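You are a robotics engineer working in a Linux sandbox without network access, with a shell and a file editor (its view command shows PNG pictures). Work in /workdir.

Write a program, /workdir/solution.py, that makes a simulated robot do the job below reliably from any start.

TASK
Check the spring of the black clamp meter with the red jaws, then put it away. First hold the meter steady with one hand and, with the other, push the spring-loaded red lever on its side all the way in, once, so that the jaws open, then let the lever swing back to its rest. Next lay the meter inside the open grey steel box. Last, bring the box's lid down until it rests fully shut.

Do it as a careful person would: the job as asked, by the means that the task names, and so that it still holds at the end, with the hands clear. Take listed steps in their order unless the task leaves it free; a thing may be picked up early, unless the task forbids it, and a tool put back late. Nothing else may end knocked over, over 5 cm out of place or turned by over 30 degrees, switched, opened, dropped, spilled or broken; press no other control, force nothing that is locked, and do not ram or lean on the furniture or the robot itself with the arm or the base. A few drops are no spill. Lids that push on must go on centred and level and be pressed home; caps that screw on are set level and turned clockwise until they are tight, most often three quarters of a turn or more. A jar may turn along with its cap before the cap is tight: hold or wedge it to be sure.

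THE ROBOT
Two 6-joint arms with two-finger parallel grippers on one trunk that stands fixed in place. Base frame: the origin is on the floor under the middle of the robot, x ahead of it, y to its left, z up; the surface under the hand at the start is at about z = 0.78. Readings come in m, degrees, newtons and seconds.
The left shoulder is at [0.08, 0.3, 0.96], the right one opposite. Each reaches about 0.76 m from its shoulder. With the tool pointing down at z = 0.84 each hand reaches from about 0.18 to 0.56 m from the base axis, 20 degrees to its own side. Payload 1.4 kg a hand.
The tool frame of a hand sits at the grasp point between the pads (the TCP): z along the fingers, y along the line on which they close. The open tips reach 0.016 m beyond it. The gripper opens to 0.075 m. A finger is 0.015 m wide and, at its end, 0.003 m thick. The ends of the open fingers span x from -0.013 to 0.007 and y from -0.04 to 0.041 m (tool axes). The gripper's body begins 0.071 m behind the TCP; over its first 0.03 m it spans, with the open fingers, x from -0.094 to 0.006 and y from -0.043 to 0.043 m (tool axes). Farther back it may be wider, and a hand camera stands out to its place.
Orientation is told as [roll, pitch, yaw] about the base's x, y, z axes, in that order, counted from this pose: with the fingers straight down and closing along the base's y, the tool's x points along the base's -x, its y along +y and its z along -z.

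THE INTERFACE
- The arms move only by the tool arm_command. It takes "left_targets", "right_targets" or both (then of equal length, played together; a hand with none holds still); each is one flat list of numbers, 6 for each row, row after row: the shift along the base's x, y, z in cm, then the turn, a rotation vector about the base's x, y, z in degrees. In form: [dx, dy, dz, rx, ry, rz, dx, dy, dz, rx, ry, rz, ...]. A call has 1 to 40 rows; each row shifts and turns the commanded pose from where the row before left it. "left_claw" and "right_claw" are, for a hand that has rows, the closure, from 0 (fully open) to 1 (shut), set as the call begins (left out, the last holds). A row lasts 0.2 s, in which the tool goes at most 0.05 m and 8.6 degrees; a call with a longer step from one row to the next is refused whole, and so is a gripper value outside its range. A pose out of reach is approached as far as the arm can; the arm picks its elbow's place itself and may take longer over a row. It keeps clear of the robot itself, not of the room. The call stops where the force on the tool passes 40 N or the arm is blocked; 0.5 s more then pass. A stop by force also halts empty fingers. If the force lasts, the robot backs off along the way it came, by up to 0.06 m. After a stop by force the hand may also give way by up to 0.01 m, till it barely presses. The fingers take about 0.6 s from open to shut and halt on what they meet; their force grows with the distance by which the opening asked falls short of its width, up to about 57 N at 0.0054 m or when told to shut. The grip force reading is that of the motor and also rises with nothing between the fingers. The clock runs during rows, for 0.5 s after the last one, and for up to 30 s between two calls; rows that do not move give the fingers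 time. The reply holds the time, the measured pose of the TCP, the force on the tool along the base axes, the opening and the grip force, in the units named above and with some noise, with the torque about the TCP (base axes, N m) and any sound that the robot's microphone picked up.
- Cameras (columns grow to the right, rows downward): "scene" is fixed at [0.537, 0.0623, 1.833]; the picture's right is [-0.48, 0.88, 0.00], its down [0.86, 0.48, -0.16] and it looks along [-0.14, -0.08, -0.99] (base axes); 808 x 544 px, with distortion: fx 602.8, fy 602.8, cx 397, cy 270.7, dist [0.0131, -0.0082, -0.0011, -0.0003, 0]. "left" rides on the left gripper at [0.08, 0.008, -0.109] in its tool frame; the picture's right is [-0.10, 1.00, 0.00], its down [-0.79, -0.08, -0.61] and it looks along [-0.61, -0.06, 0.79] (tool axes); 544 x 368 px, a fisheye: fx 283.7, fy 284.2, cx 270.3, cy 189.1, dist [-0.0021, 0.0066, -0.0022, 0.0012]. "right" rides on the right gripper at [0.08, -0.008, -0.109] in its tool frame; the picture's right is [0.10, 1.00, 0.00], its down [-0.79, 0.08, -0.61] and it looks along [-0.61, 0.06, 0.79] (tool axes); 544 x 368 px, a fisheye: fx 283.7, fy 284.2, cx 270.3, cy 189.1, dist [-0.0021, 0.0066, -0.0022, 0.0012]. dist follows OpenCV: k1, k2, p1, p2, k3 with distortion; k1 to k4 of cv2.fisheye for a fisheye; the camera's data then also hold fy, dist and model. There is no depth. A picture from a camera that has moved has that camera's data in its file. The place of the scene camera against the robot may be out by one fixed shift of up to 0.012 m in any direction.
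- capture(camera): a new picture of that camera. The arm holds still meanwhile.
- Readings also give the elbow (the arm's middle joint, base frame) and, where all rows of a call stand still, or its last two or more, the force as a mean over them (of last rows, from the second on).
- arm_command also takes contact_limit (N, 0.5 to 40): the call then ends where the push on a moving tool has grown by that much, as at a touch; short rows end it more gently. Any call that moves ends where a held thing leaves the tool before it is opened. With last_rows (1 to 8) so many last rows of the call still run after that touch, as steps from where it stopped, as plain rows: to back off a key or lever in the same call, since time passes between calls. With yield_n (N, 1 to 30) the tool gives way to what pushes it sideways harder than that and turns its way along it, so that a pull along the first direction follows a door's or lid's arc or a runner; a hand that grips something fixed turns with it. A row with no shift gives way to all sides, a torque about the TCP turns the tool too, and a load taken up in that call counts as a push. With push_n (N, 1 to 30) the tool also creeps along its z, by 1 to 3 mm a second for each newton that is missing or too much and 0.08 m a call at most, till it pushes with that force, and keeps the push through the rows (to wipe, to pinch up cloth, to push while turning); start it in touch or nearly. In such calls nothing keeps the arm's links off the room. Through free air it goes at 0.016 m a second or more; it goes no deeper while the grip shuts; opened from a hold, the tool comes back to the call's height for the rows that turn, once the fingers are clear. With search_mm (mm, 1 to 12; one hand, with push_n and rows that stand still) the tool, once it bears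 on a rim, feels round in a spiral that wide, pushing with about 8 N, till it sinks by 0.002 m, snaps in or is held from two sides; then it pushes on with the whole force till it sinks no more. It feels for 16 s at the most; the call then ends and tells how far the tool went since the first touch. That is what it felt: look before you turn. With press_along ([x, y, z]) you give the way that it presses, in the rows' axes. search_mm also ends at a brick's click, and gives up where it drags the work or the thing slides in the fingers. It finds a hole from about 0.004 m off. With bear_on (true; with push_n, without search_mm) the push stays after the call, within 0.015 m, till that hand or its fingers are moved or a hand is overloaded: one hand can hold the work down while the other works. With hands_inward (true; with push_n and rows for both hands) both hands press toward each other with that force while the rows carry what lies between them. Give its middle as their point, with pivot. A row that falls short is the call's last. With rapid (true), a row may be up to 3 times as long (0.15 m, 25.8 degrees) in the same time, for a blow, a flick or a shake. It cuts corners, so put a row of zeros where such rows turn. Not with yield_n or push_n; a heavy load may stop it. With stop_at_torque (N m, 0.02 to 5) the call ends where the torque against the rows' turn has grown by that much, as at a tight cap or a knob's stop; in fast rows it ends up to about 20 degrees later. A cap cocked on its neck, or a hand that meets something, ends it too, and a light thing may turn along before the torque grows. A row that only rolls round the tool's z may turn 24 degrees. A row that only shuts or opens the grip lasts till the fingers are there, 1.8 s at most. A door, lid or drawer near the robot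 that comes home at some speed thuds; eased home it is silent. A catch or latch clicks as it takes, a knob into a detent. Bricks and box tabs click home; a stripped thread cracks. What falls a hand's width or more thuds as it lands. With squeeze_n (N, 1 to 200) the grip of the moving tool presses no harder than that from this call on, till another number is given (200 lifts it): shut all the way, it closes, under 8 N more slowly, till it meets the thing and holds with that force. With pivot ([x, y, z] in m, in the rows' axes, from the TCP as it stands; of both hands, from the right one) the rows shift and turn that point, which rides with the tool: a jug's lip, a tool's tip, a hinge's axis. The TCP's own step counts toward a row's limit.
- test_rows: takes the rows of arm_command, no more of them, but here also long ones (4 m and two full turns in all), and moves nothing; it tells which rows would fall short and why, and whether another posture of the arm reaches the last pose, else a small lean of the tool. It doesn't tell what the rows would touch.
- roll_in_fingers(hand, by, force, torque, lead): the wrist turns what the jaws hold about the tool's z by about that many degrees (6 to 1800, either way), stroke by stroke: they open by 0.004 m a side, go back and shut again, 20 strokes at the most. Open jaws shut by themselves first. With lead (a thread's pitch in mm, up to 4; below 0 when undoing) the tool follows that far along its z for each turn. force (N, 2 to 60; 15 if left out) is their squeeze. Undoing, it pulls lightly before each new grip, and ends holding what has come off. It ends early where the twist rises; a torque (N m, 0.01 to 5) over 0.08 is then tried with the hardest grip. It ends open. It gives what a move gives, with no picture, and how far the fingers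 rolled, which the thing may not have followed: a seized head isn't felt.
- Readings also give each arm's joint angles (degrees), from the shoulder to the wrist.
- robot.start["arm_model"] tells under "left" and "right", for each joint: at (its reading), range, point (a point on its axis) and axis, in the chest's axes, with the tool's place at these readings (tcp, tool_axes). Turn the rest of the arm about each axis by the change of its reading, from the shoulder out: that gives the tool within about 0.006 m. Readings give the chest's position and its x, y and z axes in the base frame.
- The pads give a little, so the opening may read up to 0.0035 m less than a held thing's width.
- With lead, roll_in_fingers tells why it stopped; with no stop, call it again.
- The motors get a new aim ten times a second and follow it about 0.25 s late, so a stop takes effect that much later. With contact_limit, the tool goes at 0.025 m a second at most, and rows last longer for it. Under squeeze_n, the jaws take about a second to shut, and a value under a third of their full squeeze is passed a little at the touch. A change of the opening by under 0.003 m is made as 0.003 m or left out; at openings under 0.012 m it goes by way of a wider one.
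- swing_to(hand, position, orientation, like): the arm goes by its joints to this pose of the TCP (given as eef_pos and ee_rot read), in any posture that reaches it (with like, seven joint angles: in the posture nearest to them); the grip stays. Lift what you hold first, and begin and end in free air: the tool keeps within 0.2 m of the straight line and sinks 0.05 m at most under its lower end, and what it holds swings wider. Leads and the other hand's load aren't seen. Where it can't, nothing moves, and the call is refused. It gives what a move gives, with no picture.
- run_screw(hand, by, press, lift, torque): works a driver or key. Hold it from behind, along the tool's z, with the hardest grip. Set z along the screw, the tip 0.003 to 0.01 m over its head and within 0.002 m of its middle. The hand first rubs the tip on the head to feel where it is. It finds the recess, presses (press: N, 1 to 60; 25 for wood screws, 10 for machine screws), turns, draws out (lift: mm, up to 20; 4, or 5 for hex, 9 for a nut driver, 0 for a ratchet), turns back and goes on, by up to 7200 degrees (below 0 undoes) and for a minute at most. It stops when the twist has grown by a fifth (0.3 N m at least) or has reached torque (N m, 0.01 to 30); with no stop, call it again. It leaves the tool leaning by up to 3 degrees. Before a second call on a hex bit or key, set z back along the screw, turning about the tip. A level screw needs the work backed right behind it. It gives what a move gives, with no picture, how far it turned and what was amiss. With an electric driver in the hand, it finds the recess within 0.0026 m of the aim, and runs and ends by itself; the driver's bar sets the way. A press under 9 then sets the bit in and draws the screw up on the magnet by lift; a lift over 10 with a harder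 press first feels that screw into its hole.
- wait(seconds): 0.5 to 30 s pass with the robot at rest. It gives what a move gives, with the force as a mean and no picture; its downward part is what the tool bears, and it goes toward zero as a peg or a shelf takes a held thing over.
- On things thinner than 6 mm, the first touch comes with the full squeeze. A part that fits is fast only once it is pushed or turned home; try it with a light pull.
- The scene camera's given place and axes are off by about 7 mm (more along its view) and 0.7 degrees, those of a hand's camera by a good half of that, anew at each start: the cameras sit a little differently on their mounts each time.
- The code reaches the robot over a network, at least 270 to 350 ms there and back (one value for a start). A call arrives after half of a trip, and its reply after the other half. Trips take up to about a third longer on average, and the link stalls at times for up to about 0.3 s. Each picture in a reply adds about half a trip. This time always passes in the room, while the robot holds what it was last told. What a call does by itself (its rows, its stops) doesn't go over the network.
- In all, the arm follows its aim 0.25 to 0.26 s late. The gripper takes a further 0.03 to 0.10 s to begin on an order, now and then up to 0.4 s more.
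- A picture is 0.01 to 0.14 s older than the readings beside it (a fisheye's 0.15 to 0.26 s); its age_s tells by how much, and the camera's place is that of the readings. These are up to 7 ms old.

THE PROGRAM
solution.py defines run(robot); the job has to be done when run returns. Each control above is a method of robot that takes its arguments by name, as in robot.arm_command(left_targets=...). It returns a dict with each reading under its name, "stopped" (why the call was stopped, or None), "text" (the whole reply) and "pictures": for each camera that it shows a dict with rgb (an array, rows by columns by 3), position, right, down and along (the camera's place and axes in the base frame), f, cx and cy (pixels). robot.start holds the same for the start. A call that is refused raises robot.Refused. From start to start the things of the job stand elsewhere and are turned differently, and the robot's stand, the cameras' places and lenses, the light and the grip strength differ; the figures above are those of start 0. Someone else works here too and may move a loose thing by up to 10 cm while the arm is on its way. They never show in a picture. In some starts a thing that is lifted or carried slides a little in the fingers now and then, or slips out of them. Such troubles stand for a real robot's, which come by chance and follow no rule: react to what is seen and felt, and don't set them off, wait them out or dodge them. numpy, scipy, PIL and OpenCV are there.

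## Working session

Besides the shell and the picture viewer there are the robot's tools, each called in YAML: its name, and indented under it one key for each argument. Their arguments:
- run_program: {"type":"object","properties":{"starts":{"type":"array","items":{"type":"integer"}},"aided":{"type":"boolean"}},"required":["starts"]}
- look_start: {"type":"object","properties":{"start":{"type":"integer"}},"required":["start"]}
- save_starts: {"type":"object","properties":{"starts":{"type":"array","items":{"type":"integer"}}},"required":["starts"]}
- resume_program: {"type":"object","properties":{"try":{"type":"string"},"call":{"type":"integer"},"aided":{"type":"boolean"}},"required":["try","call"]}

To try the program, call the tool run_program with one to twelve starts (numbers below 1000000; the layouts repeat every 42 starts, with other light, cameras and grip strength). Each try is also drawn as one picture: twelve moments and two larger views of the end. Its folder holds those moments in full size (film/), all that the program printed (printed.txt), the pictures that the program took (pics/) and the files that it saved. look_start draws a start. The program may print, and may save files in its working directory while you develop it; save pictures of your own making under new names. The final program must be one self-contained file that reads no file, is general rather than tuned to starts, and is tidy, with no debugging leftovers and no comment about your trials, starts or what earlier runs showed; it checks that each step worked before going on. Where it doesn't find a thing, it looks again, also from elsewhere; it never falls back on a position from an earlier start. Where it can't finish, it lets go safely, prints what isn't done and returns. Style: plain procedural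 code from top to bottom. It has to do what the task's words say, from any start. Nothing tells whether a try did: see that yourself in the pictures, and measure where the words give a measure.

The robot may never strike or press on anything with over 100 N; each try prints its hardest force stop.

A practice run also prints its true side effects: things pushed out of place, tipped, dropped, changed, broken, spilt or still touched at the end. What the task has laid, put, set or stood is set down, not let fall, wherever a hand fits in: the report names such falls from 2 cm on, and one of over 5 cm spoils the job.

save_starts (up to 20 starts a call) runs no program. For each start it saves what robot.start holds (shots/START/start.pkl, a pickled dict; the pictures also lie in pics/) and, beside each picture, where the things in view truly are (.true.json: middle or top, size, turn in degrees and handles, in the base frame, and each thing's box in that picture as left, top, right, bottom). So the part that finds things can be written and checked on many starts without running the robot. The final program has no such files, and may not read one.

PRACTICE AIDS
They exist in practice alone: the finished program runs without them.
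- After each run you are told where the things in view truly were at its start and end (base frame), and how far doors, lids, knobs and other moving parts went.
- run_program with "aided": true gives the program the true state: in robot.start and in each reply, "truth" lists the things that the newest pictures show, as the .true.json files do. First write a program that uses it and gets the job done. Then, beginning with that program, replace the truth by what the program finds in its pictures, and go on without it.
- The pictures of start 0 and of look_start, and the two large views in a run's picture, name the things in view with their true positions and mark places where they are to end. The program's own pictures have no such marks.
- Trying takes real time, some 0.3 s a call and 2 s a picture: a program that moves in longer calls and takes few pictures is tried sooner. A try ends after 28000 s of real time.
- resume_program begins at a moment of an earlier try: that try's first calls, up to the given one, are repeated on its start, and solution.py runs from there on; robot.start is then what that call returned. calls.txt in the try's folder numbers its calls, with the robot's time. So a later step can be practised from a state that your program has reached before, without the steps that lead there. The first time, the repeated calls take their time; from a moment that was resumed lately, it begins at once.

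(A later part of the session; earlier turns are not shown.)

```bash
cd /workdir/dev; ls; wc -l parts/*; cat parts/10_geometry* parts/20_arms* parts/30_things*
```

```text
am.py
ba.py
base.py
build.py
crop.py
debug.py
e1.py
e2.py
e3.py
e4.py
e5.py
e6.py
ed.py
exp1.py
exp10.py
exp11.py
exp12.py
exp13.py
exp2.py
exp3.py
exp4.py
exp5.py
exp6.py
exp7.py
exp8.py
exp9.py
expcommon.py
lev.py
lib.py
mont.py
parts
parts_v1
parts_v2
pics.py
pics2.py
show.py
summ.py
t1.py
t10.py
t11.py
t12.py
t13.py
t14.py
t15.py
t16.py
t17.py
t18.py
t19.py
t2.py
t20.py
t21.py
t22.py
t23.py
t24.py
t25.py
t26.py
t27.py
t28.py
t29.py
t3.py
t30.py
t31.py
t32.py
t33.py
t34.py
t35.py
t36.py
t37.py
t4.py
t5.py
t6.py
t7.py
t8.py
t9.py
tile.py
   90 parts/10_geometry.py
  109 parts/20_arms.py
  110 parts/30_things.py
  253 parts/40_vision.py
  140 parts/50_clearance.py
  152 parts/60_meter_plans.py
   84 parts/65_lid_plans.py
  321 parts/70_robot.py
  234 parts/80_task.py
 1493 total
"""Check the clamp meter's spring, lay the meter in the steel box and shut the lid."""
import re

import cv2
import numpy as np
from scipy.spatial.transform import Rotation

# ---------------------------------------------------------------- geometry
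# A pose is a 4 x 4 matrix; most functions here also take stacks of poses.

UP = np.array([0.0, 0.0, 1.0])
TABLE = 0.78


def pose(R=np.eye(3), p=(0, 0, 0)):
    R, p = np.asarray(R, float), np.asarray(p, float)
    T = np.zeros(np.broadcast_shapes(R.shape[:-2], p.shape[:-1]) + (4, 4))
    T[..., :3, :3], T[..., :3, 3], T[..., 3, 3] = R, p, 1
    return T


def vector(x, y, z):
    return np.stack(np.broadcast_arrays(x, y, z), -1).astype(float)


def shift(x, y, z):
    return pose(p=vector(x, y, z))


def spin(x, y, z):
    """The turn by a rotation vector in degrees."""
    v = vector(x, y, z)
    R = Rotation.from_rotvec(v.reshape(-1, 3), degrees=True).as_matrix()
    return pose(R.reshape(v.shape[:-1] + (3, 3)))


def spin_of(T):
    return Rotation.from_matrix(T[..., :3, :3]).as_rotvec(degrees=True)


def inverse(T):
    R = np.swapaxes(T[..., :3, :3], -1, -2)
    return pose(R, -(R @ T[..., :3, 3:])[..., 0])


def place(T, points):
    """Rows of points, carried by the pose."""
    return np.asarray(points, float) @ np.swapaxes(T[..., :3, :3], -1, -2) + T[..., None, :3, 3]


def unit(v):
    return v / (np.linalg.norm(v, axis=-1, keepdims=True) + 1e-12)


def yaw_of(T):
    return np.degrees(np.arctan2(T[1, 0], T[0, 0]))


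def tilt_of(T):
    return np.degrees(np.arccos(np.clip(T[2, 2], -1, 1)))


def levelled(T, z):
    return shift(T[0, 3], T[1, 3], z) @ spin(0, 0, yaw_of(T))


def apart(A, B):
    """Distance and angle between two poses."""
    return np.linalg.norm(A[:3, 3] - B[:3, 3]), np.linalg.norm(spin_of(inverse(A) @ B))


def near(A, B, distance, angle):
    return bool(np.all(np.less(apart(A, B), (distance, angle))))


def line(A, B, step=0.02, turn=6.0):
    """Poses on the straight way from A (left out) to B."""
    distance, angle = apart(A, B)
    n = int(np.ceil(max(distance / step, angle / turn, 1e-6)))
    s = np.arange(1, n + 1)[:, None] / n
    turns = spin(*(s * spin_of(B @ inverse(A))).T)
    return pose(turns[:, :3, :3] @ A[:3, :3], A[:3, 3] + s * (B[:3, 3] - A[:3, 3]))


def grid(*axes):
    return [a.ravel() for a in np.meshgrid(*axes, indexing="ij")]


DOWN = spin(0, 180, 0)

# ---------------------------------------------------------------- the arms

HANDS = ("left", "right")
SIDE = {"left": 1.0, "right": -1.0}
OTHER = {"left": "right", "right": "left"}
UPPER_ARM, FOREARM, FOREARM_BEND = 0.264, 0.2522, 13.76
WRIST, HAND_LENGTH, HAND_OFFSET = 0.074, 0.1663, 0.044
OPEN, TIP = 0.075, 0.016
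# The elbow is kept bent: a nearly straight arm reads forces that are not there.
JOINT_LOW = np.array([-120.0, -75, 38, -88, 2, -118])
JOINT_HIGH = np.array([120.0, 118, 170, 88, 178, 118])
JOINT_STIFFNESS = np.array([1.45, 1.3, 1.5, 0.23, 0.26, 0.24])  # N m for each degree
# Places are given as the scene camera sees them. Each arm lies off its readings by a shift that its camera shows.
offsets = {hand: np.zeros(3) for hand in HANDS}


def arm_root(hand):
    return np.array([0.06, 0.3 * SIDE[hand], 0.96]) + offsets[hand]


def arm_plane(hand, azimuth):
    out = vector(np.cos(azimuth), np.sin(azimuth), 0)
    return arm_root(hand) + 0.02 * out, out, np.cross(UP, out)


def joints_for(hand, T):
    """The six joint angles that put the tool at T; a pose out of reach gives a straight elbow."""
    s, x, z = SIDE[hand], T[..., :3, 0], T[..., :3, 2]
    wrist = T[..., :3, 3] - HAND_LENGTH * z - HAND_OFFSET * x
    azimuth = np.arctan2(wrist[..., 1] - arm_root(hand)[1], wrist[..., 0] - arm_root(hand)[0])
    shoulder, out, left = arm_plane(hand, azimuth)
    swing = np.arcsin(np.clip(np.sum(z * left, -1), -1, 1))
    dip = np.arctan2(np.sum(z * out, -1), z[..., 2]) % (2 * np.pi) - np.pi / 2
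    a = np.sum((wrist - shoulder) * out, -1) - WRIST * np.cos(dip)
    b = (wrist - shoulder)[..., 2] + WRIST * np.sin(dip)
    bend = np.arccos(np.clip((a * a + b * b - UPPER_ARM ** 2 - FOREARM ** 2) / (2 * UPPER_ARM * FOREARM), -1, 1))
    lean = np.arctan2(a, b) - np.arctan2(FOREARM * np.sin(bend), UPPER_ARM + FOREARM * np.cos(bend))
    below = -np.sin(dip)[..., None] * out - np.cos(dip)[..., None] * UP
    roll = np.arctan2(np.sum(np.cross(below, x) * z, -1), np.sum(below * x, -1))
    q = np.degrees(np.stack([-s * azimuth, lean, bend, dip - lean - bend, s * swing, -s * roll], -1))
    return q + [0, 0, FOREARM_BEND, 90 - FOREARM_BEND, 90, 0]


def joint_room(q):
    return np.minimum(q - JOINT_LOW, JOINT_HIGH - q).min(-1)


def arm_at(hand, q):
    """The tool's pose for these joint angles, and balls (x, y, z, radius) that fill the arm."""
    s = SIDE[hand]
    angle = np.radians(q - np.array([0, 0, FOREARM_BEND, 90 - FOREARM_BEND, 90, 0]))[..., None]
    lean, fore, dip = (angle[..., 1:k, :].sum(-2) for k in (2, 3, 4))
    swing, roll = s * angle[..., 4, :], -s * angle[..., 5, :]
    shoulder, out, left = arm_plane(hand, -s * angle[..., 0, 0])
    elbow = shoulder + UPPER_ARM * (np.sin(lean) * out + np.cos(lean) * UP)
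    fore_end = elbow + FOREARM * (np.sin(fore) * out + np.cos(fore) * UP)
    ahead, below = np.cos(dip) * out - np.sin(dip) * UP, -np.sin(dip) * out - np.cos(dip) * UP
    wrist = fore_end + WRIST * ahead
    z = np.cos(swing) * ahead + np.sin(swing) * left
    x = np.cos(roll) * below + np.sin(roll) * np.cross(z, below)
    T = pose(np.stack([x, np.cross(z, x), z], -1), wrist + HAND_LENGTH * z + HAND_OFFSET * x)
    centres = [shoulder + k * (elbow - shoulder) for k in np.linspace(0.3, 1, 5)]
    centres += [elbow + k * (fore_end - elbow) for k in np.linspace(0.17, 1, 6)]
    centres += [wrist - 0.035 * ahead - 0.03 * below, wrist - 0.035 * below, wrist - 0.068 * below]
    centres = np.stack(centres, -2)
    radii = np.broadcast_to([0.045] * 11 + [0.037] * 3, centres.shape[:-1])
    return T, np.concatenate([centres, radii[..., None]], -1)


def strain(hand, T, force, point):
    """By how many degrees the soft joints must aim beyond T, for the hand to press with this force at this point."""
    carried = arm_at(hand, joints_for(hand, T)[..., None, :] + 0.01 * np.eye(7, 6))[0] @ inverse(T)[..., None, :, :]
    points = place(carried, point[..., None, None, :])[..., 0, :]
    levers = (points[..., :6, :] - points[..., 6:, :]) / np.radians(0.01)
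    return np.sum(levers * force[..., None, :], -1) / JOINT_STIFFNESS


def finger_balls(gap):
    """Balls that fill the two wedge-shaped fingers, in the tool's frame."""
    balls = []
    for z, back, thick in [(0.0145, -0.007, 0.003), (0.007, -0.014, 0.005), (0, -0.021, 0.006),
                           (-0.009, -0.029, 0.009), (-0.019, -0.038, 0.013), (-0.031, -0.052, 0.018),
                           (-0.044, -0.075, 0.025), (-0.057, -0.096, 0.031)]:
        r = thick / 2
        for x in np.linspace(back + r, 0.007 - r, 2 + int((0.007 - back - thick) / max(thick, 0.012))):
            balls += [(x, side * (gap / 2 + r), z, r) for side in (-1, 1)]
    return np.array(balls)


PALM_BALLS = np.array([(x, y, -0.077, 0.013) for x in np.linspace(-0.084, -0.004, 5)
                       for y in np.linspace(-0.034, 0.034, 4)]
                      + [(-0.044, 0, z, 0.032) for z in (-0.11, -0.138, -0.166)] + [(-0.08, 0, -0.096, 0.02)])
CAMERA_BALLS = np.array([(x, 0, -0.117, 0.009) for x in np.linspace(-0.005, 0.06, 6)] + [(0.087, 0, -0.117, 0.024)])


def hand_balls(gap):
    return np.vstack([finger_balls(gap), PALM_BALLS, CAMERA_BALLS])


def place_balls(T, balls):
    centres = place(T, balls[:, :3])
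    return np.concatenate([centres, np.broadcast_to(balls[:, 3:], centres.shape[:-1] + (1,))], -1)


def body_balls(hand, q, tool_balls):
    T, arm = arm_at(hand, q)
    return np.concatenate([place_balls(T, tool_balls), arm], -2)


# ---------------------------------------------------------------- the things
# A model holds the edges that a camera can see, the blocks that hide them and the hinge of its moving part.
# A row of edges is: point, direction, the normals of the two faces that meet there, radius, colour, moves.

RED, BRIGHT, DARK, STEEL, ANY = range(5)
NONE = (0, 0, 0)


def edges_along(points, colour, radius=0.0, face=NONE, other_face=NONE, moves=False, step=0.003):
    rows = []
    for a, b in zip(np.array(points[:-1], float), np.array(points[1:], float)):
        n = max(1, round(np.linalg.norm(b - a) / step))
        rows += [np.r_[a + (b - a) * (k + 0.5) / n, unit(b - a), face, other_face, radius, colour, moves]
                 for k in range(n)]
    return np.array(rows)


def edges_of_body(low, high, radius, colour, moves=False, step=0.004):
    """The rounded edges round the top of a block and up its corners. Those at its foot are lost in shadow."""
    (x0, y0, z0), (x1, y1, z1) = np.add(low, radius), np.subtract(high, radius)
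    corners, rows = np.array([(x0, y0, z1), (x1, y0, z1), (x1, y1, z1), (x0, y1, z1)]), []
    for a, b in zip(corners, np.roll(corners, -1, 0)):
        along = unit(b - a)
        rows += [edges_along([a, b], colour, radius, np.cross(along, UP), UP, moves, step),
                 edges_along([(a[0], a[1], z0), a], colour, radius, np.cross(along, UP), -along, moves, step)]
    return np.vstack(rows)


def edges_of_rim(low, high, z, colour, other_face=NONE, moves=False, step=0.003, corner=0.0):
    corners = np.array([(low[0], low[1], z), (high[0], low[1], z), (high[0], high[1], z), (low[0], high[1], z)])
    rows = []
    for a, b in zip(corners, np.roll(corners, -1, 0)):
        along = unit(b - a)
        rows.append(edges_along([a + corner * along, b - corner * along], colour, 0, np.cross(along, UP), other_face,
                                moves, step))
    return np.vstack(rows)


def tube(points, radius, moves):
    end = np.array(points[-1])
    along = unit(end - points[-2])
    across = np.cross(along, UP) * radius * 0.7
    return np.vstack([edges_along(points, RED, radius, moves=moves),
                      edges_along([end - across, end + across], RED, face=along, moves=moves, step=0.002)])


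# The meter's frame: origin in its middle, x toward the jaws, the lever on the side of -y.
METER_BODY = (-0.0872, -0.0298, -0.015), (0.0283, 0.0298, 0.015)
METER_DIAL = (-0.0706, -0.0207, 0.0153), (-0.0292, 0.0207, 0.0153)
JAW = np.array([(0.029, 0.0212, 0), (0.0418, 0.0251, 0), (0.0558, 0.0268, 0), (0.0688, 0.0236, 0),
                (0.0773, 0.0168, 0), (0.083, 0.0055, 0)])
LEVER = np.array([(0.0172, -0.0322, 0), (0.0131, -0.0367, 0), (-0.0116, -0.044, 0)])
JAW_RADIUS, LEVER_RADIUS, LEVER_TRAVEL = 0.0057, 0.0042, 24.0
METER_Z = TABLE + 0.015
METER = {
    "edges": np.vstack([edges_of_body(*METER_BODY, 0.007, DARK), edges_of_rim(*METER_DIAL, 0.0153, BRIGHT),
                        tube(JAW, JAW_RADIUS, False), tube(JAW * [1, -1, 1], JAW_RADIUS, True),
                        tube(LEVER, LEVER_RADIUS, True)]),
    "blocks": [(*METER_BODY, False)],
    "hinge": ((0.0252, -0.0222, 0), (0, 0, -1)),
}

# The box's frame: origin under its middle, x along the hinge, y toward it. The lid is given shut.
# Its outer walls mirror the bench, so the rims are the edges to go by.
BOX_BASE = (-0.124, -0.083, 0), (0.124, 0.083, 0.053)
BOX_LID = (-0.124, -0.083, 0.054), (0.124, 0.083, 0.078)
LID_OPEN = 105.0


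def box_edges():
    (x, y, rim), top = np.abs(BOX_LID[0]), BOX_LID[1][2]
    lid_sides = [edges_along([(side * x, -y, rim), (side * x, -y, top)], STEEL, face=(side, 0, 0), moves=True,
                             step=0.006) for side in (-1, 1)]
    lid_sides += [edges_along([(side * x, 0.004 - y, rim), (side * x, y - 0.004, rim)], STEEL, face=(side, 0, 0),
                              moves=True, step=0.006) for side in (-1, 1)]
    lid_front = [edges_along([(0.005 - x, -y, z), (x - 0.005, -y, z)], STEEL, face=(0, -1, 0),
                             other_face=(0, 0, up), moves=True, step=0.006) for z, up in ((rim, -1), (top, 1))]
    return np.vstack([edges_of_rim(*BOX_BASE, BOX_BASE[1][2], STEEL, step=0.006, corner=0.005)] + lid_sides + lid_front)


BOX = {"edges": box_edges(), "blocks": [(*BOX_BASE, False), (*BOX_LID, True)],
       "hinge": ((0, 0.086, 0.054), (-1, 0, 0))}
# From a hand the box also shows against the room, where it may be the lighter or the darker.
BOX_CLOSE = dict(BOX, edges=np.vstack([
    edges_of_rim(*BOX_BASE, BOX_BASE[1][2], ANY, step=0.005, corner=0.005),
    edges_of_rim(*BOX_LID, BOX_LID[0][2], ANY, -UP, True, 0.005, 0.005),
    edges_of_body(np.subtract(BOX_LID[0], (0, 0, 0.006)), BOX_LID[1], 0.006, ANY, True, 0.005)]))

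# A finger's outer edge, inner edge and end as the hand's own camera sees them, counted from its pad.
FINGER_OUTER = np.array([(0.007, 0.0027, 0.0122), (0.007, 0.0046, 0), (0.007, 0.007, -0.013),
                         (0.007, 0.0137, -0.029), (0.007, 0.0204, -0.044)])
FINGER_INNER = np.array([(0.004, 0.0001, 0.015), (-0.007, 0.0003, 0.015), (-0.02, 0.0006, 0), (-0.04, 0.0012, -0.027)])
FINGER_END = np.array([(0.007, 0.0008, 0.0143), (0.007, 0.0023, 0.0143)])


def fingers_model(gap):
    edges = []
    for side in (-1, 1):
        outer, inner, end = ((p + [0, gap / 2, 0]) * [1, side, 1] for p in (FINGER_OUTER, FINGER_INNER, FINGER_END))
        edges += [edges_along(outer, DARK, face=(0, side, 0)), edges_along(inner, DARK, face=(0, -side, 0)),
                  edges_along(end, DARK, face=UP, step=0.0003)]
    return {"edges": np.vstack(edges), "blocks": [], "hinge": (NONE, UP)}


def hinged(model, angle):
    """The pose of the model's moving part at this angle, in the model's frame."""
    point, axis = model["hinge"]
    return shift(*point) @ spin(*(np.multiply(angle, a) for a in axis)) @ inverse(shift(*point))
```

```bash
cd /workdir/dev; cat parts/70_robot*
```

```text
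# ---------------------------------------------------------------- moving
# Each hand keeps how far it is turned off its reading (twist), how far its aim is set ahead (lead), its aim while it
# presses and the one before that (slack), the meter's pose in its fingers (load) and where its camera sits (mount).

link = {"robot": None, "reading": None, "doubt": None}
hands = {hand: {"twist": np.zeros(3), "lead": np.zeros(6), "aim": np.eye(4), "slack": None, "load": None, "mount": None,
                "mount_match": 0.0} for hand in HANDS}
# Friction keeps each joint at least this many degrees behind its aim, so the aim is set ahead by as much.
JOINT_LAG = np.array([0.15, 0.55, 0.35, 0.22, 0.22, 0.15])
PARK = np.array([-55.0, 0, 112, 48, 90, 0])


class Setback(Exception):
    """A step did not work; the hands let go and the job is taken up again from what is seen."""


def reading(hand, name):
    return link["reading"][f"{hand}_{name}"]


def read_tool(hand):
    turn = Rotation.from_euler("xyz", reading(hand, "ee_rot"), degrees=True).as_matrix()
    return pose(turn, reading(hand, "eef_pos") + offsets[hand]) @ DOWN


def tool(hand):
    return read_tool(hand) @ spin(*hands[hand]["twist"])


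def as_read(hand, T):
    """The reading at which the tool is truly at T. The turn is made good only as far as the joints allow."""
    options = T @ spin(*np.outer(-hands[hand]["twist"], np.linspace(1, 0, 5)))
    room = joint_room(joints_for(hand, options) + [0, 0, 4, 0, 0, 0])
    return options[np.argmax(np.minimum(room, 0))]


def arm_now(hand):
    return body_balls(hand, np.delete(reading(hand, "joint angles"), 2), hand_balls(reading(hand, "finger_gap")))


def command(hand, rows, **claw):
    """Plays the rows and tells whether all were reached. Raises a Setback if the robot stopped."""
    reply = link["robot"].arm_command(**{f"{hand}_targets": [float(v) for v in np.ravel(rows)]}, **claw)
    link["reading"], state = reply, hands[hand]
    if reply["stopped"]:
        for each in hands.values():
            each.update(lead=np.zeros(6), slack=None)
        raise Setback(f"the {hand} hand was stopped ({reply['stopped']})")
    short = re.search(r"out of reach.*?row (\d+)", reply["text"])
    for row in rows[:int(short[1]) - 1] if short else rows:
        state["aim"] = pose((spin(*row[3:]) @ state["aim"])[:3, :3], state["aim"][:3, 3] + row[:3] / 100)
    return not short


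def rows_along(way):
    return np.c_[100 * np.diff(way[:, :3, 3], axis=0), spin_of(way[1:] @ inverse(way[:-1]))]


def glide(hand, poses, step):
    """Moves the tool through the poses, easing in and out, by at most step in a row."""
    way = [read_tool(hand)]
    for T in poses:
        way += list(line(way[-1], as_read(hand, T), 0.01, 3))
    effort = np.cumsum([0] + [max(np.divide(apart(A, B), (step, 5.5))) + 1e-9 for A, B in zip(way, way[1:])])
    pace = np.array([1 / 3])
    while pace.sum() < effort[-1]:
        k = np.arange(len(pace) + 1) + 1
        pace = np.minimum(np.minimum(k, k[::-1]) / 3, 1)
    marks = np.cumsum(np.r_[0, pace]) * effort[-1] / pace.sum()
    q = np.stack([np.interp(marks, effort, joint) for joint in joints_for(hand, np.array(way)).T], 1)
    lead = [hands[hand]["lead"]]
    for change in np.diff(q, axis=0):
        lead.append(np.clip(lead[-1] + 3 * change, -JOINT_LAG, JOINT_LAG))
    hands[hand]["lead"], rows = lead[-1], rows_along(arm_at(hand, q + lead)[0])
    for first in range(0, len(rows), 40):
        if not command(hand, rows[first:first + 40]):
            raise Setback(f"the {hand} hand cannot reach that far")


def try_glide(hand, poses, step):
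    try:
        glide(hand, poses, step)
    except Setback as trouble:
        print("Note:", trouble)
        return False
    return True


def move(hand, T, within=0.003):
    """Moves the tool straight to T and takes up the lag of the soft joints."""
    for _ in range(3):
        if not near(read_tool(hand), as_read(hand, T), within, 500 * within):
            glide(hand, [T], 0.012)


def brace(hand):
    """Notes the aim at which the hand presses on nothing, before it begins to."""
    hands[hand].update(slack=read_tool(hand), aim=read_tool(hand))


def aim_at(hand, T):
    """Moves a pressing hand's aim one row at a time, since a longer call in which the tool stays put counts as a jam."""
    for row in rows_along(np.array([hands[hand]["aim"], *line(hands[hand]["aim"], T, 0.014, 4)])):
        command(hand, row[None])


def press(hand, degrees):
    """Sets the braced hand's aim ahead by so much at each joint, as far as the joints allow."""
    if hands[hand]["slack"] is not None:
        aim_at(hand, arm_at(hand, (joints_for(hand, hands[hand]["slack"]) + degrees).clip(JOINT_LOW, JOINT_HIGH))[0])


def ease(hand):
    slack, hands[hand]["slack"] = hands[hand]["slack"], None
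    if slack is not None:
        aim_at(hand, slack)


def moving_balls(hand):
    balls, load = hand_balls(reading(hand, "finger_gap")), hands[hand]["load"]
    return balls if load is None else np.vstack([balls, place_balls(load, METER_BALLS)])


def travel(hand, T, within=0.004):
    """Moves the tool to T round all that is in the way."""
    empty = hands[hand]["load"] is None
    way = route(hand, tool(hand), T, moving_balls(hand), obstacles(empty), arm_now(OTHER[hand])[::2], not empty)
    if way is None:
        raise Setback(f"the {hand} hand has no free way")
    glide(hand, way, 0.03 if empty else 0.022)
    move(hand, T, within)


def set_fingers(hand, closure):
    if abs(reading(hand, "finger_gap") - OPEN * (1 - closure)) > 0.002:
        command(hand, np.zeros((1, 6)), **{f"{hand}_claw": closure})


def park(hand):
    """Takes the empty hand away from the things and out of the scene camera's way."""
    T = arm_at(hand, PARK)[0]
    if not near(tool(hand), T, 0.06, 20):
        if min(clearance(arm_now(hand), obstacles(True)), lowest(arm_now(hand)) - TABLE - 0.02) < 0.035:
            out = way_out(hand, tool(hand), moving_balls(hand), obstacles(True), arm_now(OTHER[hand])[::2])
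            try_glide(hand, [out], 0.015)
        travel(hand, T, within=0.04)
    set_fingers(hand, 0)


# ---------------------------------------------------------------- looking

MODELS = {"meter": (METER, METER), "box": (BOX, BOX_CLOSE)}


def given_camera(picture):
    axes = np.array([picture["right"], picture["down"], picture["along"]]).T
    return pose(Rotation.from_matrix(axes).as_matrix(), picture["position"])


def find_mount(hand, picture):
    """Works out from the outline of the open fingers where the hand's camera truly sits."""
    if hands[hand]["mount_match"] < 0.9 and reading(hand, "finger_gap") > 0.07:
        view = make_view(picture, shift(*offsets[hand]) @ given_camera(picture), np.zeros((0, 4)))
        found = locate(view, fingers_model(reading(hand, "finger_gap")), read_tool(hand), 0,
                       (0.003, 0.003, 0.006, 0.2, 0.2, 0.2, 0.1), view["camera"], span=8)
        if found["match"] >= hands[hand]["mount_match"]:
            hands[hand].update(mount=inverse(found["pose"]) @ view["camera"], mount_match=found["match"])


def look(camera, past_load=False):
    """A new view from that camera. With past_load, the meter in its fingers counts as part of the robot."""
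    picture = link["robot"].capture(camera=camera)["pictures"][camera]
    balls = [arm_now(hand) + [0, 0, 0, 0.012 if camera == "scene" else 0.003] for hand in HANDS if hand != camera]
    if camera == "scene":
        return make_view(picture, given_camera(picture), np.vstack(balls))
    find_mount(camera, picture)
    own = [finger_balls(reading(camera, "finger_gap")), PALM_BALLS]
    if past_load and hands[camera]["load"] is not None:
        own.append(place_balls(hands[camera]["load"], METER_BALLS + [0, 0, 0, 0.004]))
    balls.append(place_balls(tool(camera), np.vstack(own) + [0, 0, 0, 0.002]))
    return make_view(picture, tool(camera) @ hands[camera]["mount"], np.vstack(balls))


def best_of(fits):
    return max(fits, key=lambda found: found["score"])


def in_box(T):
    return bool(np.all(abs((inverse(world["box"]) @ T)[:2, 3]) < BOX_BASE[1][:2]))


def resting(name, T):
    """The pose put level at the height at which the thing rests there."""
    if name == "box":
        return levelled(T, TABLE)
    return levelled(T, METER_Z + 0.004 * (world["box"] is not None and in_box(T)))


def survey(names, camera="scene"):
    """Looks over the bench. Gives the names of the things that were not seen; they stay where they were last seen."""
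    def fit_at(T, angle):
        tilt = 1 if camera == "scene" else 4
        return locate(view, MODELS[name][camera != "scene"], resting(name, T), angle,
                      (0.01, 0.01, 0.004 * tilt, tilt, tilt, 5, 0.1), span=8)

    view, missing = look(camera), []
    middle, half = shift(0.48, 0, METER_Z), (0.24, 0.46)
    if camera == "scene":
        world["edge"] = bench_edge(view)
    for name in names:
        angles = (0, LID_OPEN) if name == "box" and world["lid moved"] else (LID_OPEN * (name == "box"),)
        fits = [fit_at(world[name], angle) for angle in angles if world[name] is not None]
        if not fits or best_of(fits)["match"] < 0.7:
            if name == "box":
                fits += [fit_at(T, LID_OPEN) for T in search_box(view, middle, half, LID_OPEN)]
            else:
                fits += [fit_at(T, 0) for T in search_meter(view, middle, half, range(0, 360, 8))]
        found = best_of(fits)
        if found["match"] > 0.55 and found["points"] > 80:
            world[name] = resting(name, found["pose"])
            if name == "box":
                world["lid"] = found["angle"]
        else:
            missing.append(name)
    return missing


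def find(name):
    """Looks for the thing with the scene camera and, failing that, with the hands' cameras from above the bench."""
    if not survey([name]):
        return
    spots = [(world["edge"] + 0.15, y, TABLE) for y in (-0.25, 0.25, 0)]
    blocks = obstacles(True) + [(shift(0, 0, TABLE), (world["edge"], -1, 0), (1, 1, 0.25 * (world["box"] is None)))]
    for point in ([] if world[name] is None else [world[name][:3, 3]]) + spots:
        hand = "left" if point[1] > 0 else "right"
        T = vantage(hand, hands[hand]["mount"], point, PARK, blocks)
        if T is not None:
            travel(hand, T, within=0.03)
            missing = survey([name], hand)
            park(hand)
            if not missing:
                return
    raise Setback(f"the {name} is not to be seen")


def hand_error(hand, name, seen):
    """The offset and the twist of the hand that make the thing, which its camera sees so, lie where it is known to."""
    true_tool = world[name] @ inverse(seen) @ tool(hand)
    return offsets[hand] + (true_tool - tool(hand))[:3, 3], spin_of(inverse(read_tool(hand)) @ true_tool)


def adopt(hand, offset, twist):
    offsets[hand], hands[hand]["twist"] = offset, twist
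    if not hands[OTHER[hand]]["twist"].any():
        offsets[OTHER[hand]] = offset * [1, 1, 0]


def spot(hand, name, held=False):
    """Looks at a resting thing with the hand's camera, to learn exactly how the hand stands to it.

    A large surprise means that either the thing was moved or the hand is far off; the next survey tells which.
    """
    def fit_at(T):
        return locate(view, MODELS[name][1], T, world["lid"] * (name == "box"), (0.008, 0.008, 0.006, 3, 3, 4, 0.1),
                      shift(*tool(hand)[:3, 3]), span=12)

    view = look(hand, past_load=True)
    found = fit_at(world[name])
    if found["match"] < 0.7 and name == "meter" and not held:
        found = best_of([found, *map(fit_at, search_meter(view, world[name], (0.06, 0.06), range(0, 360, 8)))])
    if found["match"] < 0.5 or found["points"] < 40:
        raise Setback(f"the {hand} hand does not see the {name}")
    offset, twist = hand_error(hand, name, found["pose"])
    if np.linalg.norm(offset) > 0.06 or np.linalg.norm(twist) > 11:
        raise Setback(f"the {name} is not where it was")
    if np.linalg.norm((offset - offsets[hand])[:2]) > 0.022 and not held:
        link["doubt"] = name, world[name], (hand, offset, twist)
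        raise Setback(f"the {name} is not where it was expected")
    adopt(hand, offset, twist)


def settle_doubt():
    if link["doubt"]:
        name, before, error = link["doubt"]
        if near(world[name], before, 0.006, 3):
            adopt(*error)
    link["doubt"] = None


def gripping(hand):
    return abs(reading(hand, "finger_gap") - HELD_GAP) < 0.006 and reading(hand, "grasp_force") > 8


def check_load(hand):
    """Measures how the meter lies in the fingers."""
    if not gripping(hand):
        raise Setback("the meter is not between the fingers")
    found = locate(look(hand), METER, tool(hand) @ hands[hand]["load"], 0, (0.008, 0.002, 0.006, 4, 8, 2, 0.1),
                   tool(hand), span=12)
    if found["match"] > 0.5:
        hands[hand]["load"] = inverse(tool(hand)) @ found["pose"]


def lever_angle(holder):
    """How far the lever and the jaw on it stand from their rest, by the camera that shows them best; else nan."""
    fits, held = [], tool(holder) @ hands[holder]["load"]
    for camera, T in ((OTHER[holder], world["meter"]), (holder, held), ("scene", held)):
        view = look(camera)
        fits.append(best_of(locate(view, METER, T, angle, (0.004, 0.004, 0.003, 1.5, 1.5, 2, 5), span=8)
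                            for angle in (0, 12, 24)))
    found = max(fits, key=lambda found: found["moving"] * found["match"])
    return found["angle"] if found["moving"] > 8 and found["match"] > 0.45 else np.nan


def lid_angle(hand):
    """How far the lid stands open, as the hand beside it sees it."""
    view = look(hand)
    return best_of(locate(view, BOX_CLOSE, world["box"], angle, (0.005, 0.005, 0.005, 2, 2, 2, 3),
                          shift(*tool(hand)[:3, 3]), span=12) for angle in (0, 8, 16, LID_OPEN))["angle"]
```

```bash
cd /workdir/dev; cat parts/80_task*
```

```text
# ---------------------------------------------------------------- the job

JOB = {"checked": "pushing the lever all the way in", "sprang back": "seeing the lever swing back",
       "laid": "laying the meter in the box", "shut": "shutting the lid"}
done = dict.fromkeys(JOB, False)


def take(hand, grip):
    """Shuts the hand's fingers on the meter where it lies."""
    T = world["meter"] @ grip
    travel(hand, shift(0, 0, OVER_BOX if in_box(T) else HOVER) @ T, within=0.01)
    for _ in range(2):
        spot(hand, "meter")
        move(hand, shift(0, 0, 0.034) @ T)
    glide(hand, [T], 0.006)
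    spot(hand, "meter")
    if not near(tool(hand), T, 0.012, 10):
        raise Setback("the fingers did not get round the meter")
    move(hand, T)
    set_fingers(hand, 1)
    hands[hand]["load"] = inverse(tool(hand)) @ world["meter"]
    check_load(hand)


def release(hand, up):
    if gripping(hand):
        world["meter"] = resting("meter", tool(hand) @ hands[hand]["load"])
    hands[hand]["load"] = None
    set_fingers(hand, 0)
    try_glide(hand, [shift(0, 0, up) @ tool(hand)], 0.012)


def push_lever(holder, push, down):
    """Drives the other hand's shut fingers against the lever until it gives no more. Gives the angles seen.

    The soft arm bends under the load: each step sets the hand right again, and the bend tells how hard it pushes.
    The holder pushes back as hard.
    """
    pusher, meter, step = OTHER[holder], world["meter"], 0.005
    way, point = meter[:3, 1], place(meter, [(-0.002, -0.034, 0)])[0]
    per_newton, back = strain(pusher, meter @ push, way, point), strain(holder, tool(holder), -way, point)
    levers = np.radians(per_newton) * JOINT_STIFFNESS
    give = levers @ per_newton
    short, stuck, bend, force, angles = (push - inverse(meter) @ tool(pusher))[1, 3], 0, np.zeros(6), 0, []
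    brace(pusher)
    try:
        for _ in range(50):
            ahead = short - step * (1 - stuck)
            T = as_read(pusher, meter @ shift(0.45 * np.clip(ahead, 0, 0.02), -ahead, 0) @ push)
            bend += joints_for(pusher, T) - joints_for(pusher, read_tool(pusher)) + per_newton * stuck * step / give
            press(pusher, bend)
            short, before = (push - inverse(meter) @ tool(pusher))[1, 3], short
            stuck = np.clip(1 - (before - short) / step, 0, 1)
            force = levers @ (joints_for(pusher, hands[pusher]["aim"]) - joints_for(pusher, read_tool(pusher))) / give
            if force > 4:
                press(holder, down + back * (force - 2))
            if force > PUSH_FORCES[len(angles)] or short < -0.024:
                angles.append(lever_angle(holder))
                if len(angles) == len(PUSH_FORCES) or short < -0.024 or any(a > NEARLY_IN for a in angles[:-1]):
                    break
        else:
            angles.append(lever_angle(holder))
    except Setback as trouble:
        print("Note:", trouble)
    press(holder, down + back * min(force, 8) / 2)
    ease(pusher)
    press(holder, down)
    return angles


def check_spring(holder, grip, push):
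    """One hand holds the meter down on the bench; the other pushes the lever in once and lets it come back."""
    pusher = OTHER[holder]
    take(holder, grip)
    down = strain(holder, tool(holder), -HOLD_FORCE * UP, tool(holder)[:3, 3])
    brace(holder)
    press(holder, down)
    travel(pusher, world["meter"] @ PUSH_HOVER @ push, within=0.01)
    spot(pusher, "meter", held=True)
    set_fingers(pusher, 1)
    for up in (0.016, 0, 0):
        move(pusher, world["meter"] @ shift(0, 0, up) @ PUSH_START @ push)
        spot(pusher, "meter", held=True)
    if not gripping(holder):
        raise Setback("the meter is not between the fingers")
    angles = push_lever(holder, push, down)
    done["checked"] = not all(angle < 0.75 * LEVER_TRAVEL for angle in angles)
    move(pusher, world["meter"] @ PUSH_START @ push, within=0.006)
    done["sprang back"] = not lever_angle(holder) > 6
    move(pusher, world["meter"] @ PUSH_HOVER @ push, within=0.01)
    park(pusher)
    ease(holder)
    release(holder, HOVER)
    if not done["checked"]:
        raise Setback("the lever did not go in")


def lay(hand, grip, target):
    """Brings the held meter over the target, sets it down there and lets go."""
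    def tool_at(up):
        """The tool's pose with the meter so far over its target, as level as the arm can hold it there."""
        load = hands[hand]["load"]
        options = np.array([target @ grip, *line(target @ grip, target @ inverse(load), 1, 3)])
        askew = np.linalg.norm(spin_of(inverse(target) @ options @ load), axis=1)
        T = options[np.argmin(np.minimum(reach_cost(hand, options, hand_balls(OPEN), open_box_blocks()), 50)
                              + (askew / 6) ** 2)]
        rise = lowest(place_balls(target, METER_BALLS)) - lowest(place_balls(T @ load, METER_BALLS))
        return shift(*(target - T @ load)[:2, 3], rise + up) @ T

    boxed = in_box(target)
    high = OVER_BOX if boxed else OVER_BENCH
    travel(hand, tool_at(high))
    check_load(hand)
    for _ in range(2 * boxed):
        spot(hand, "box")
        move(hand, tool_at(high))
    glide(hand, [tool_at(0.012)], 0.008)
    if (tool(hand) - tool_at(0.012))[2, 3] < 0.012:
        move(hand, tool_at(0.012), within=0.005)
        glide(hand, [tool_at(-0.008)], 0.004)
    if (tool(hand) - tool_at(0))[2, 3] > 0.01:
        try_glide(hand, [tool_at(high)], 0.012)
        raise Setback("the meter met something on its way down")
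    if not gripping(hand):
        raise Setback("the meter is not between the fingers")
    release(hand, OVER_BOX if boxed else HOVER)
    done["laid"] = boxed


def carry(hand, grip, roll, target):
    """Takes the meter to the target; if it cannot be laid there, it is put back."""
    home, approach = world["meter"], leaning(grip, roll)
    take(hand, approach)
    done["laid"] = False
    move(hand, shift(0, 0, OVER_BOX if in_box(home) else OVER_BENCH) @ tool(hand), within=0.008)
    check_load(hand)
    try:
        lay(hand, grip, target)
    except Setback:
        if gripping(hand):
            lay(hand, approach, home)
        raise


def shut_lid(hand, way):
    """Takes the lid's edge between the open fingers, tips it forward, lets it down and draws the fingers out."""
    way = world["box"] @ way
    travel(hand, way[0] @ shift(0, 0, -0.015), within=0.01)
    for _ in range(2):
        spot(hand, "box")
        move(hand, way[0])
    glide(hand, [way[1]], 0.006)
    if not near(tool(hand), way[1], 0.02, 12):
        try_glide(hand, [way[0]], 0.01)
        raise Setback("the fingers did not get round the lid")
    world["lid moved"] = True
    if not try_glide(hand, way[2:-1], 0.012):
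        for T in way[1 + np.argmin([apart(tool(hand), T)[0] for T in way[:-1]]):-1]:
            try_glide(hand, [T], 0.012)
    for share in (1, 0.5):
        try_glide(hand, [shift(*share * (way[-1] - way[-2])[:3, 3]) @ tool(hand)], 0.004)
        world["lid"] = lid_angle(hand)
        if not 4 < world["lid"] < 45:
            break
    if world["lid"] > 4:
        raise Setback("the lid is not shut")


def stand_back():
    """Sets down what is held, lets go and takes both hands away."""
    for hand in sorted(HANDS, key=lambda hand: hands[hand]["load"] is not None):
        try:
            ease(hand)
            if hands[hand]["load"] is not None:
                if gripping(hand):
                    height = lowest(place_balls(tool(hand), moving_balls(hand))) - TABLE
                    try_glide(hand, [shift(0, 0, -height - 0.005) @ tool(hand)], 0.005)
                release(hand, 0.04)
            park(hand)
        except (Setback, link["robot"].Refused) as trouble:
            print("Note:", trouble)


def attempt(thing, ways, action, *arguments):
    """Runs the action. If it fails, its ways, each given as (kind, hand, number), are noted as mishaps."""
    at = world[thing]
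    try:
        action(*arguments)
    except (Setback, link["robot"].Refused):
        mishaps.extend((at, *way) for way in ways)
        raise


def next_move():
    """Looks at the bench and does the next part of the job."""
    find("box")
    if world["lid moved"] and world["lid"] < 45:
        done["shut"] = True
        return
    find("meter")
    settle_doubt()
    step = None if done["laid"] and in_box(world["meter"]) else next_step(done["checked"])
    if step and step[0] == "check":
        _, hand, grip, push = step
        attempt("meter", [("grip", hand, grip), ("push", hand, push)], check_spring, hand, GRIPS[grip], PUSHES[push])
    elif step:
        _, hand, grip, roll, target = step
        attempt("meter", [("grip", hand, grip)], carry, hand, GRIPS[grip], roll, target)
    elif done["checked"] and in_box(world["meter"]):
        plan = plan_lid()
        if plan is None:
            raise Setback("neither hand can reach the lid")
        hand, number, way = plan
        attempt("box", [("lid", hand, number)], shut_lid, hand, way)
    else:
        raise Setback("neither hand can take the meter")


def run(robot):
    link.update(robot=robot, reading=robot.start)
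    for hand in HANDS:
        find_mount(hand, robot.start["pictures"][hand])
    survey(["box", "meter"])
    stand_back()
    for _ in range(20):
        try:
            next_move()
        except (Setback, robot.Refused) as trouble:
            print("Setback:", trouble)
        stand_back()
        if done["shut"]:
            break
    left = [JOB[part] for part in JOB if not done[part]]
    print("Not done: " + "; ".join(left) if left else "Done: the spring is checked and the meter is shut in the box.")
```

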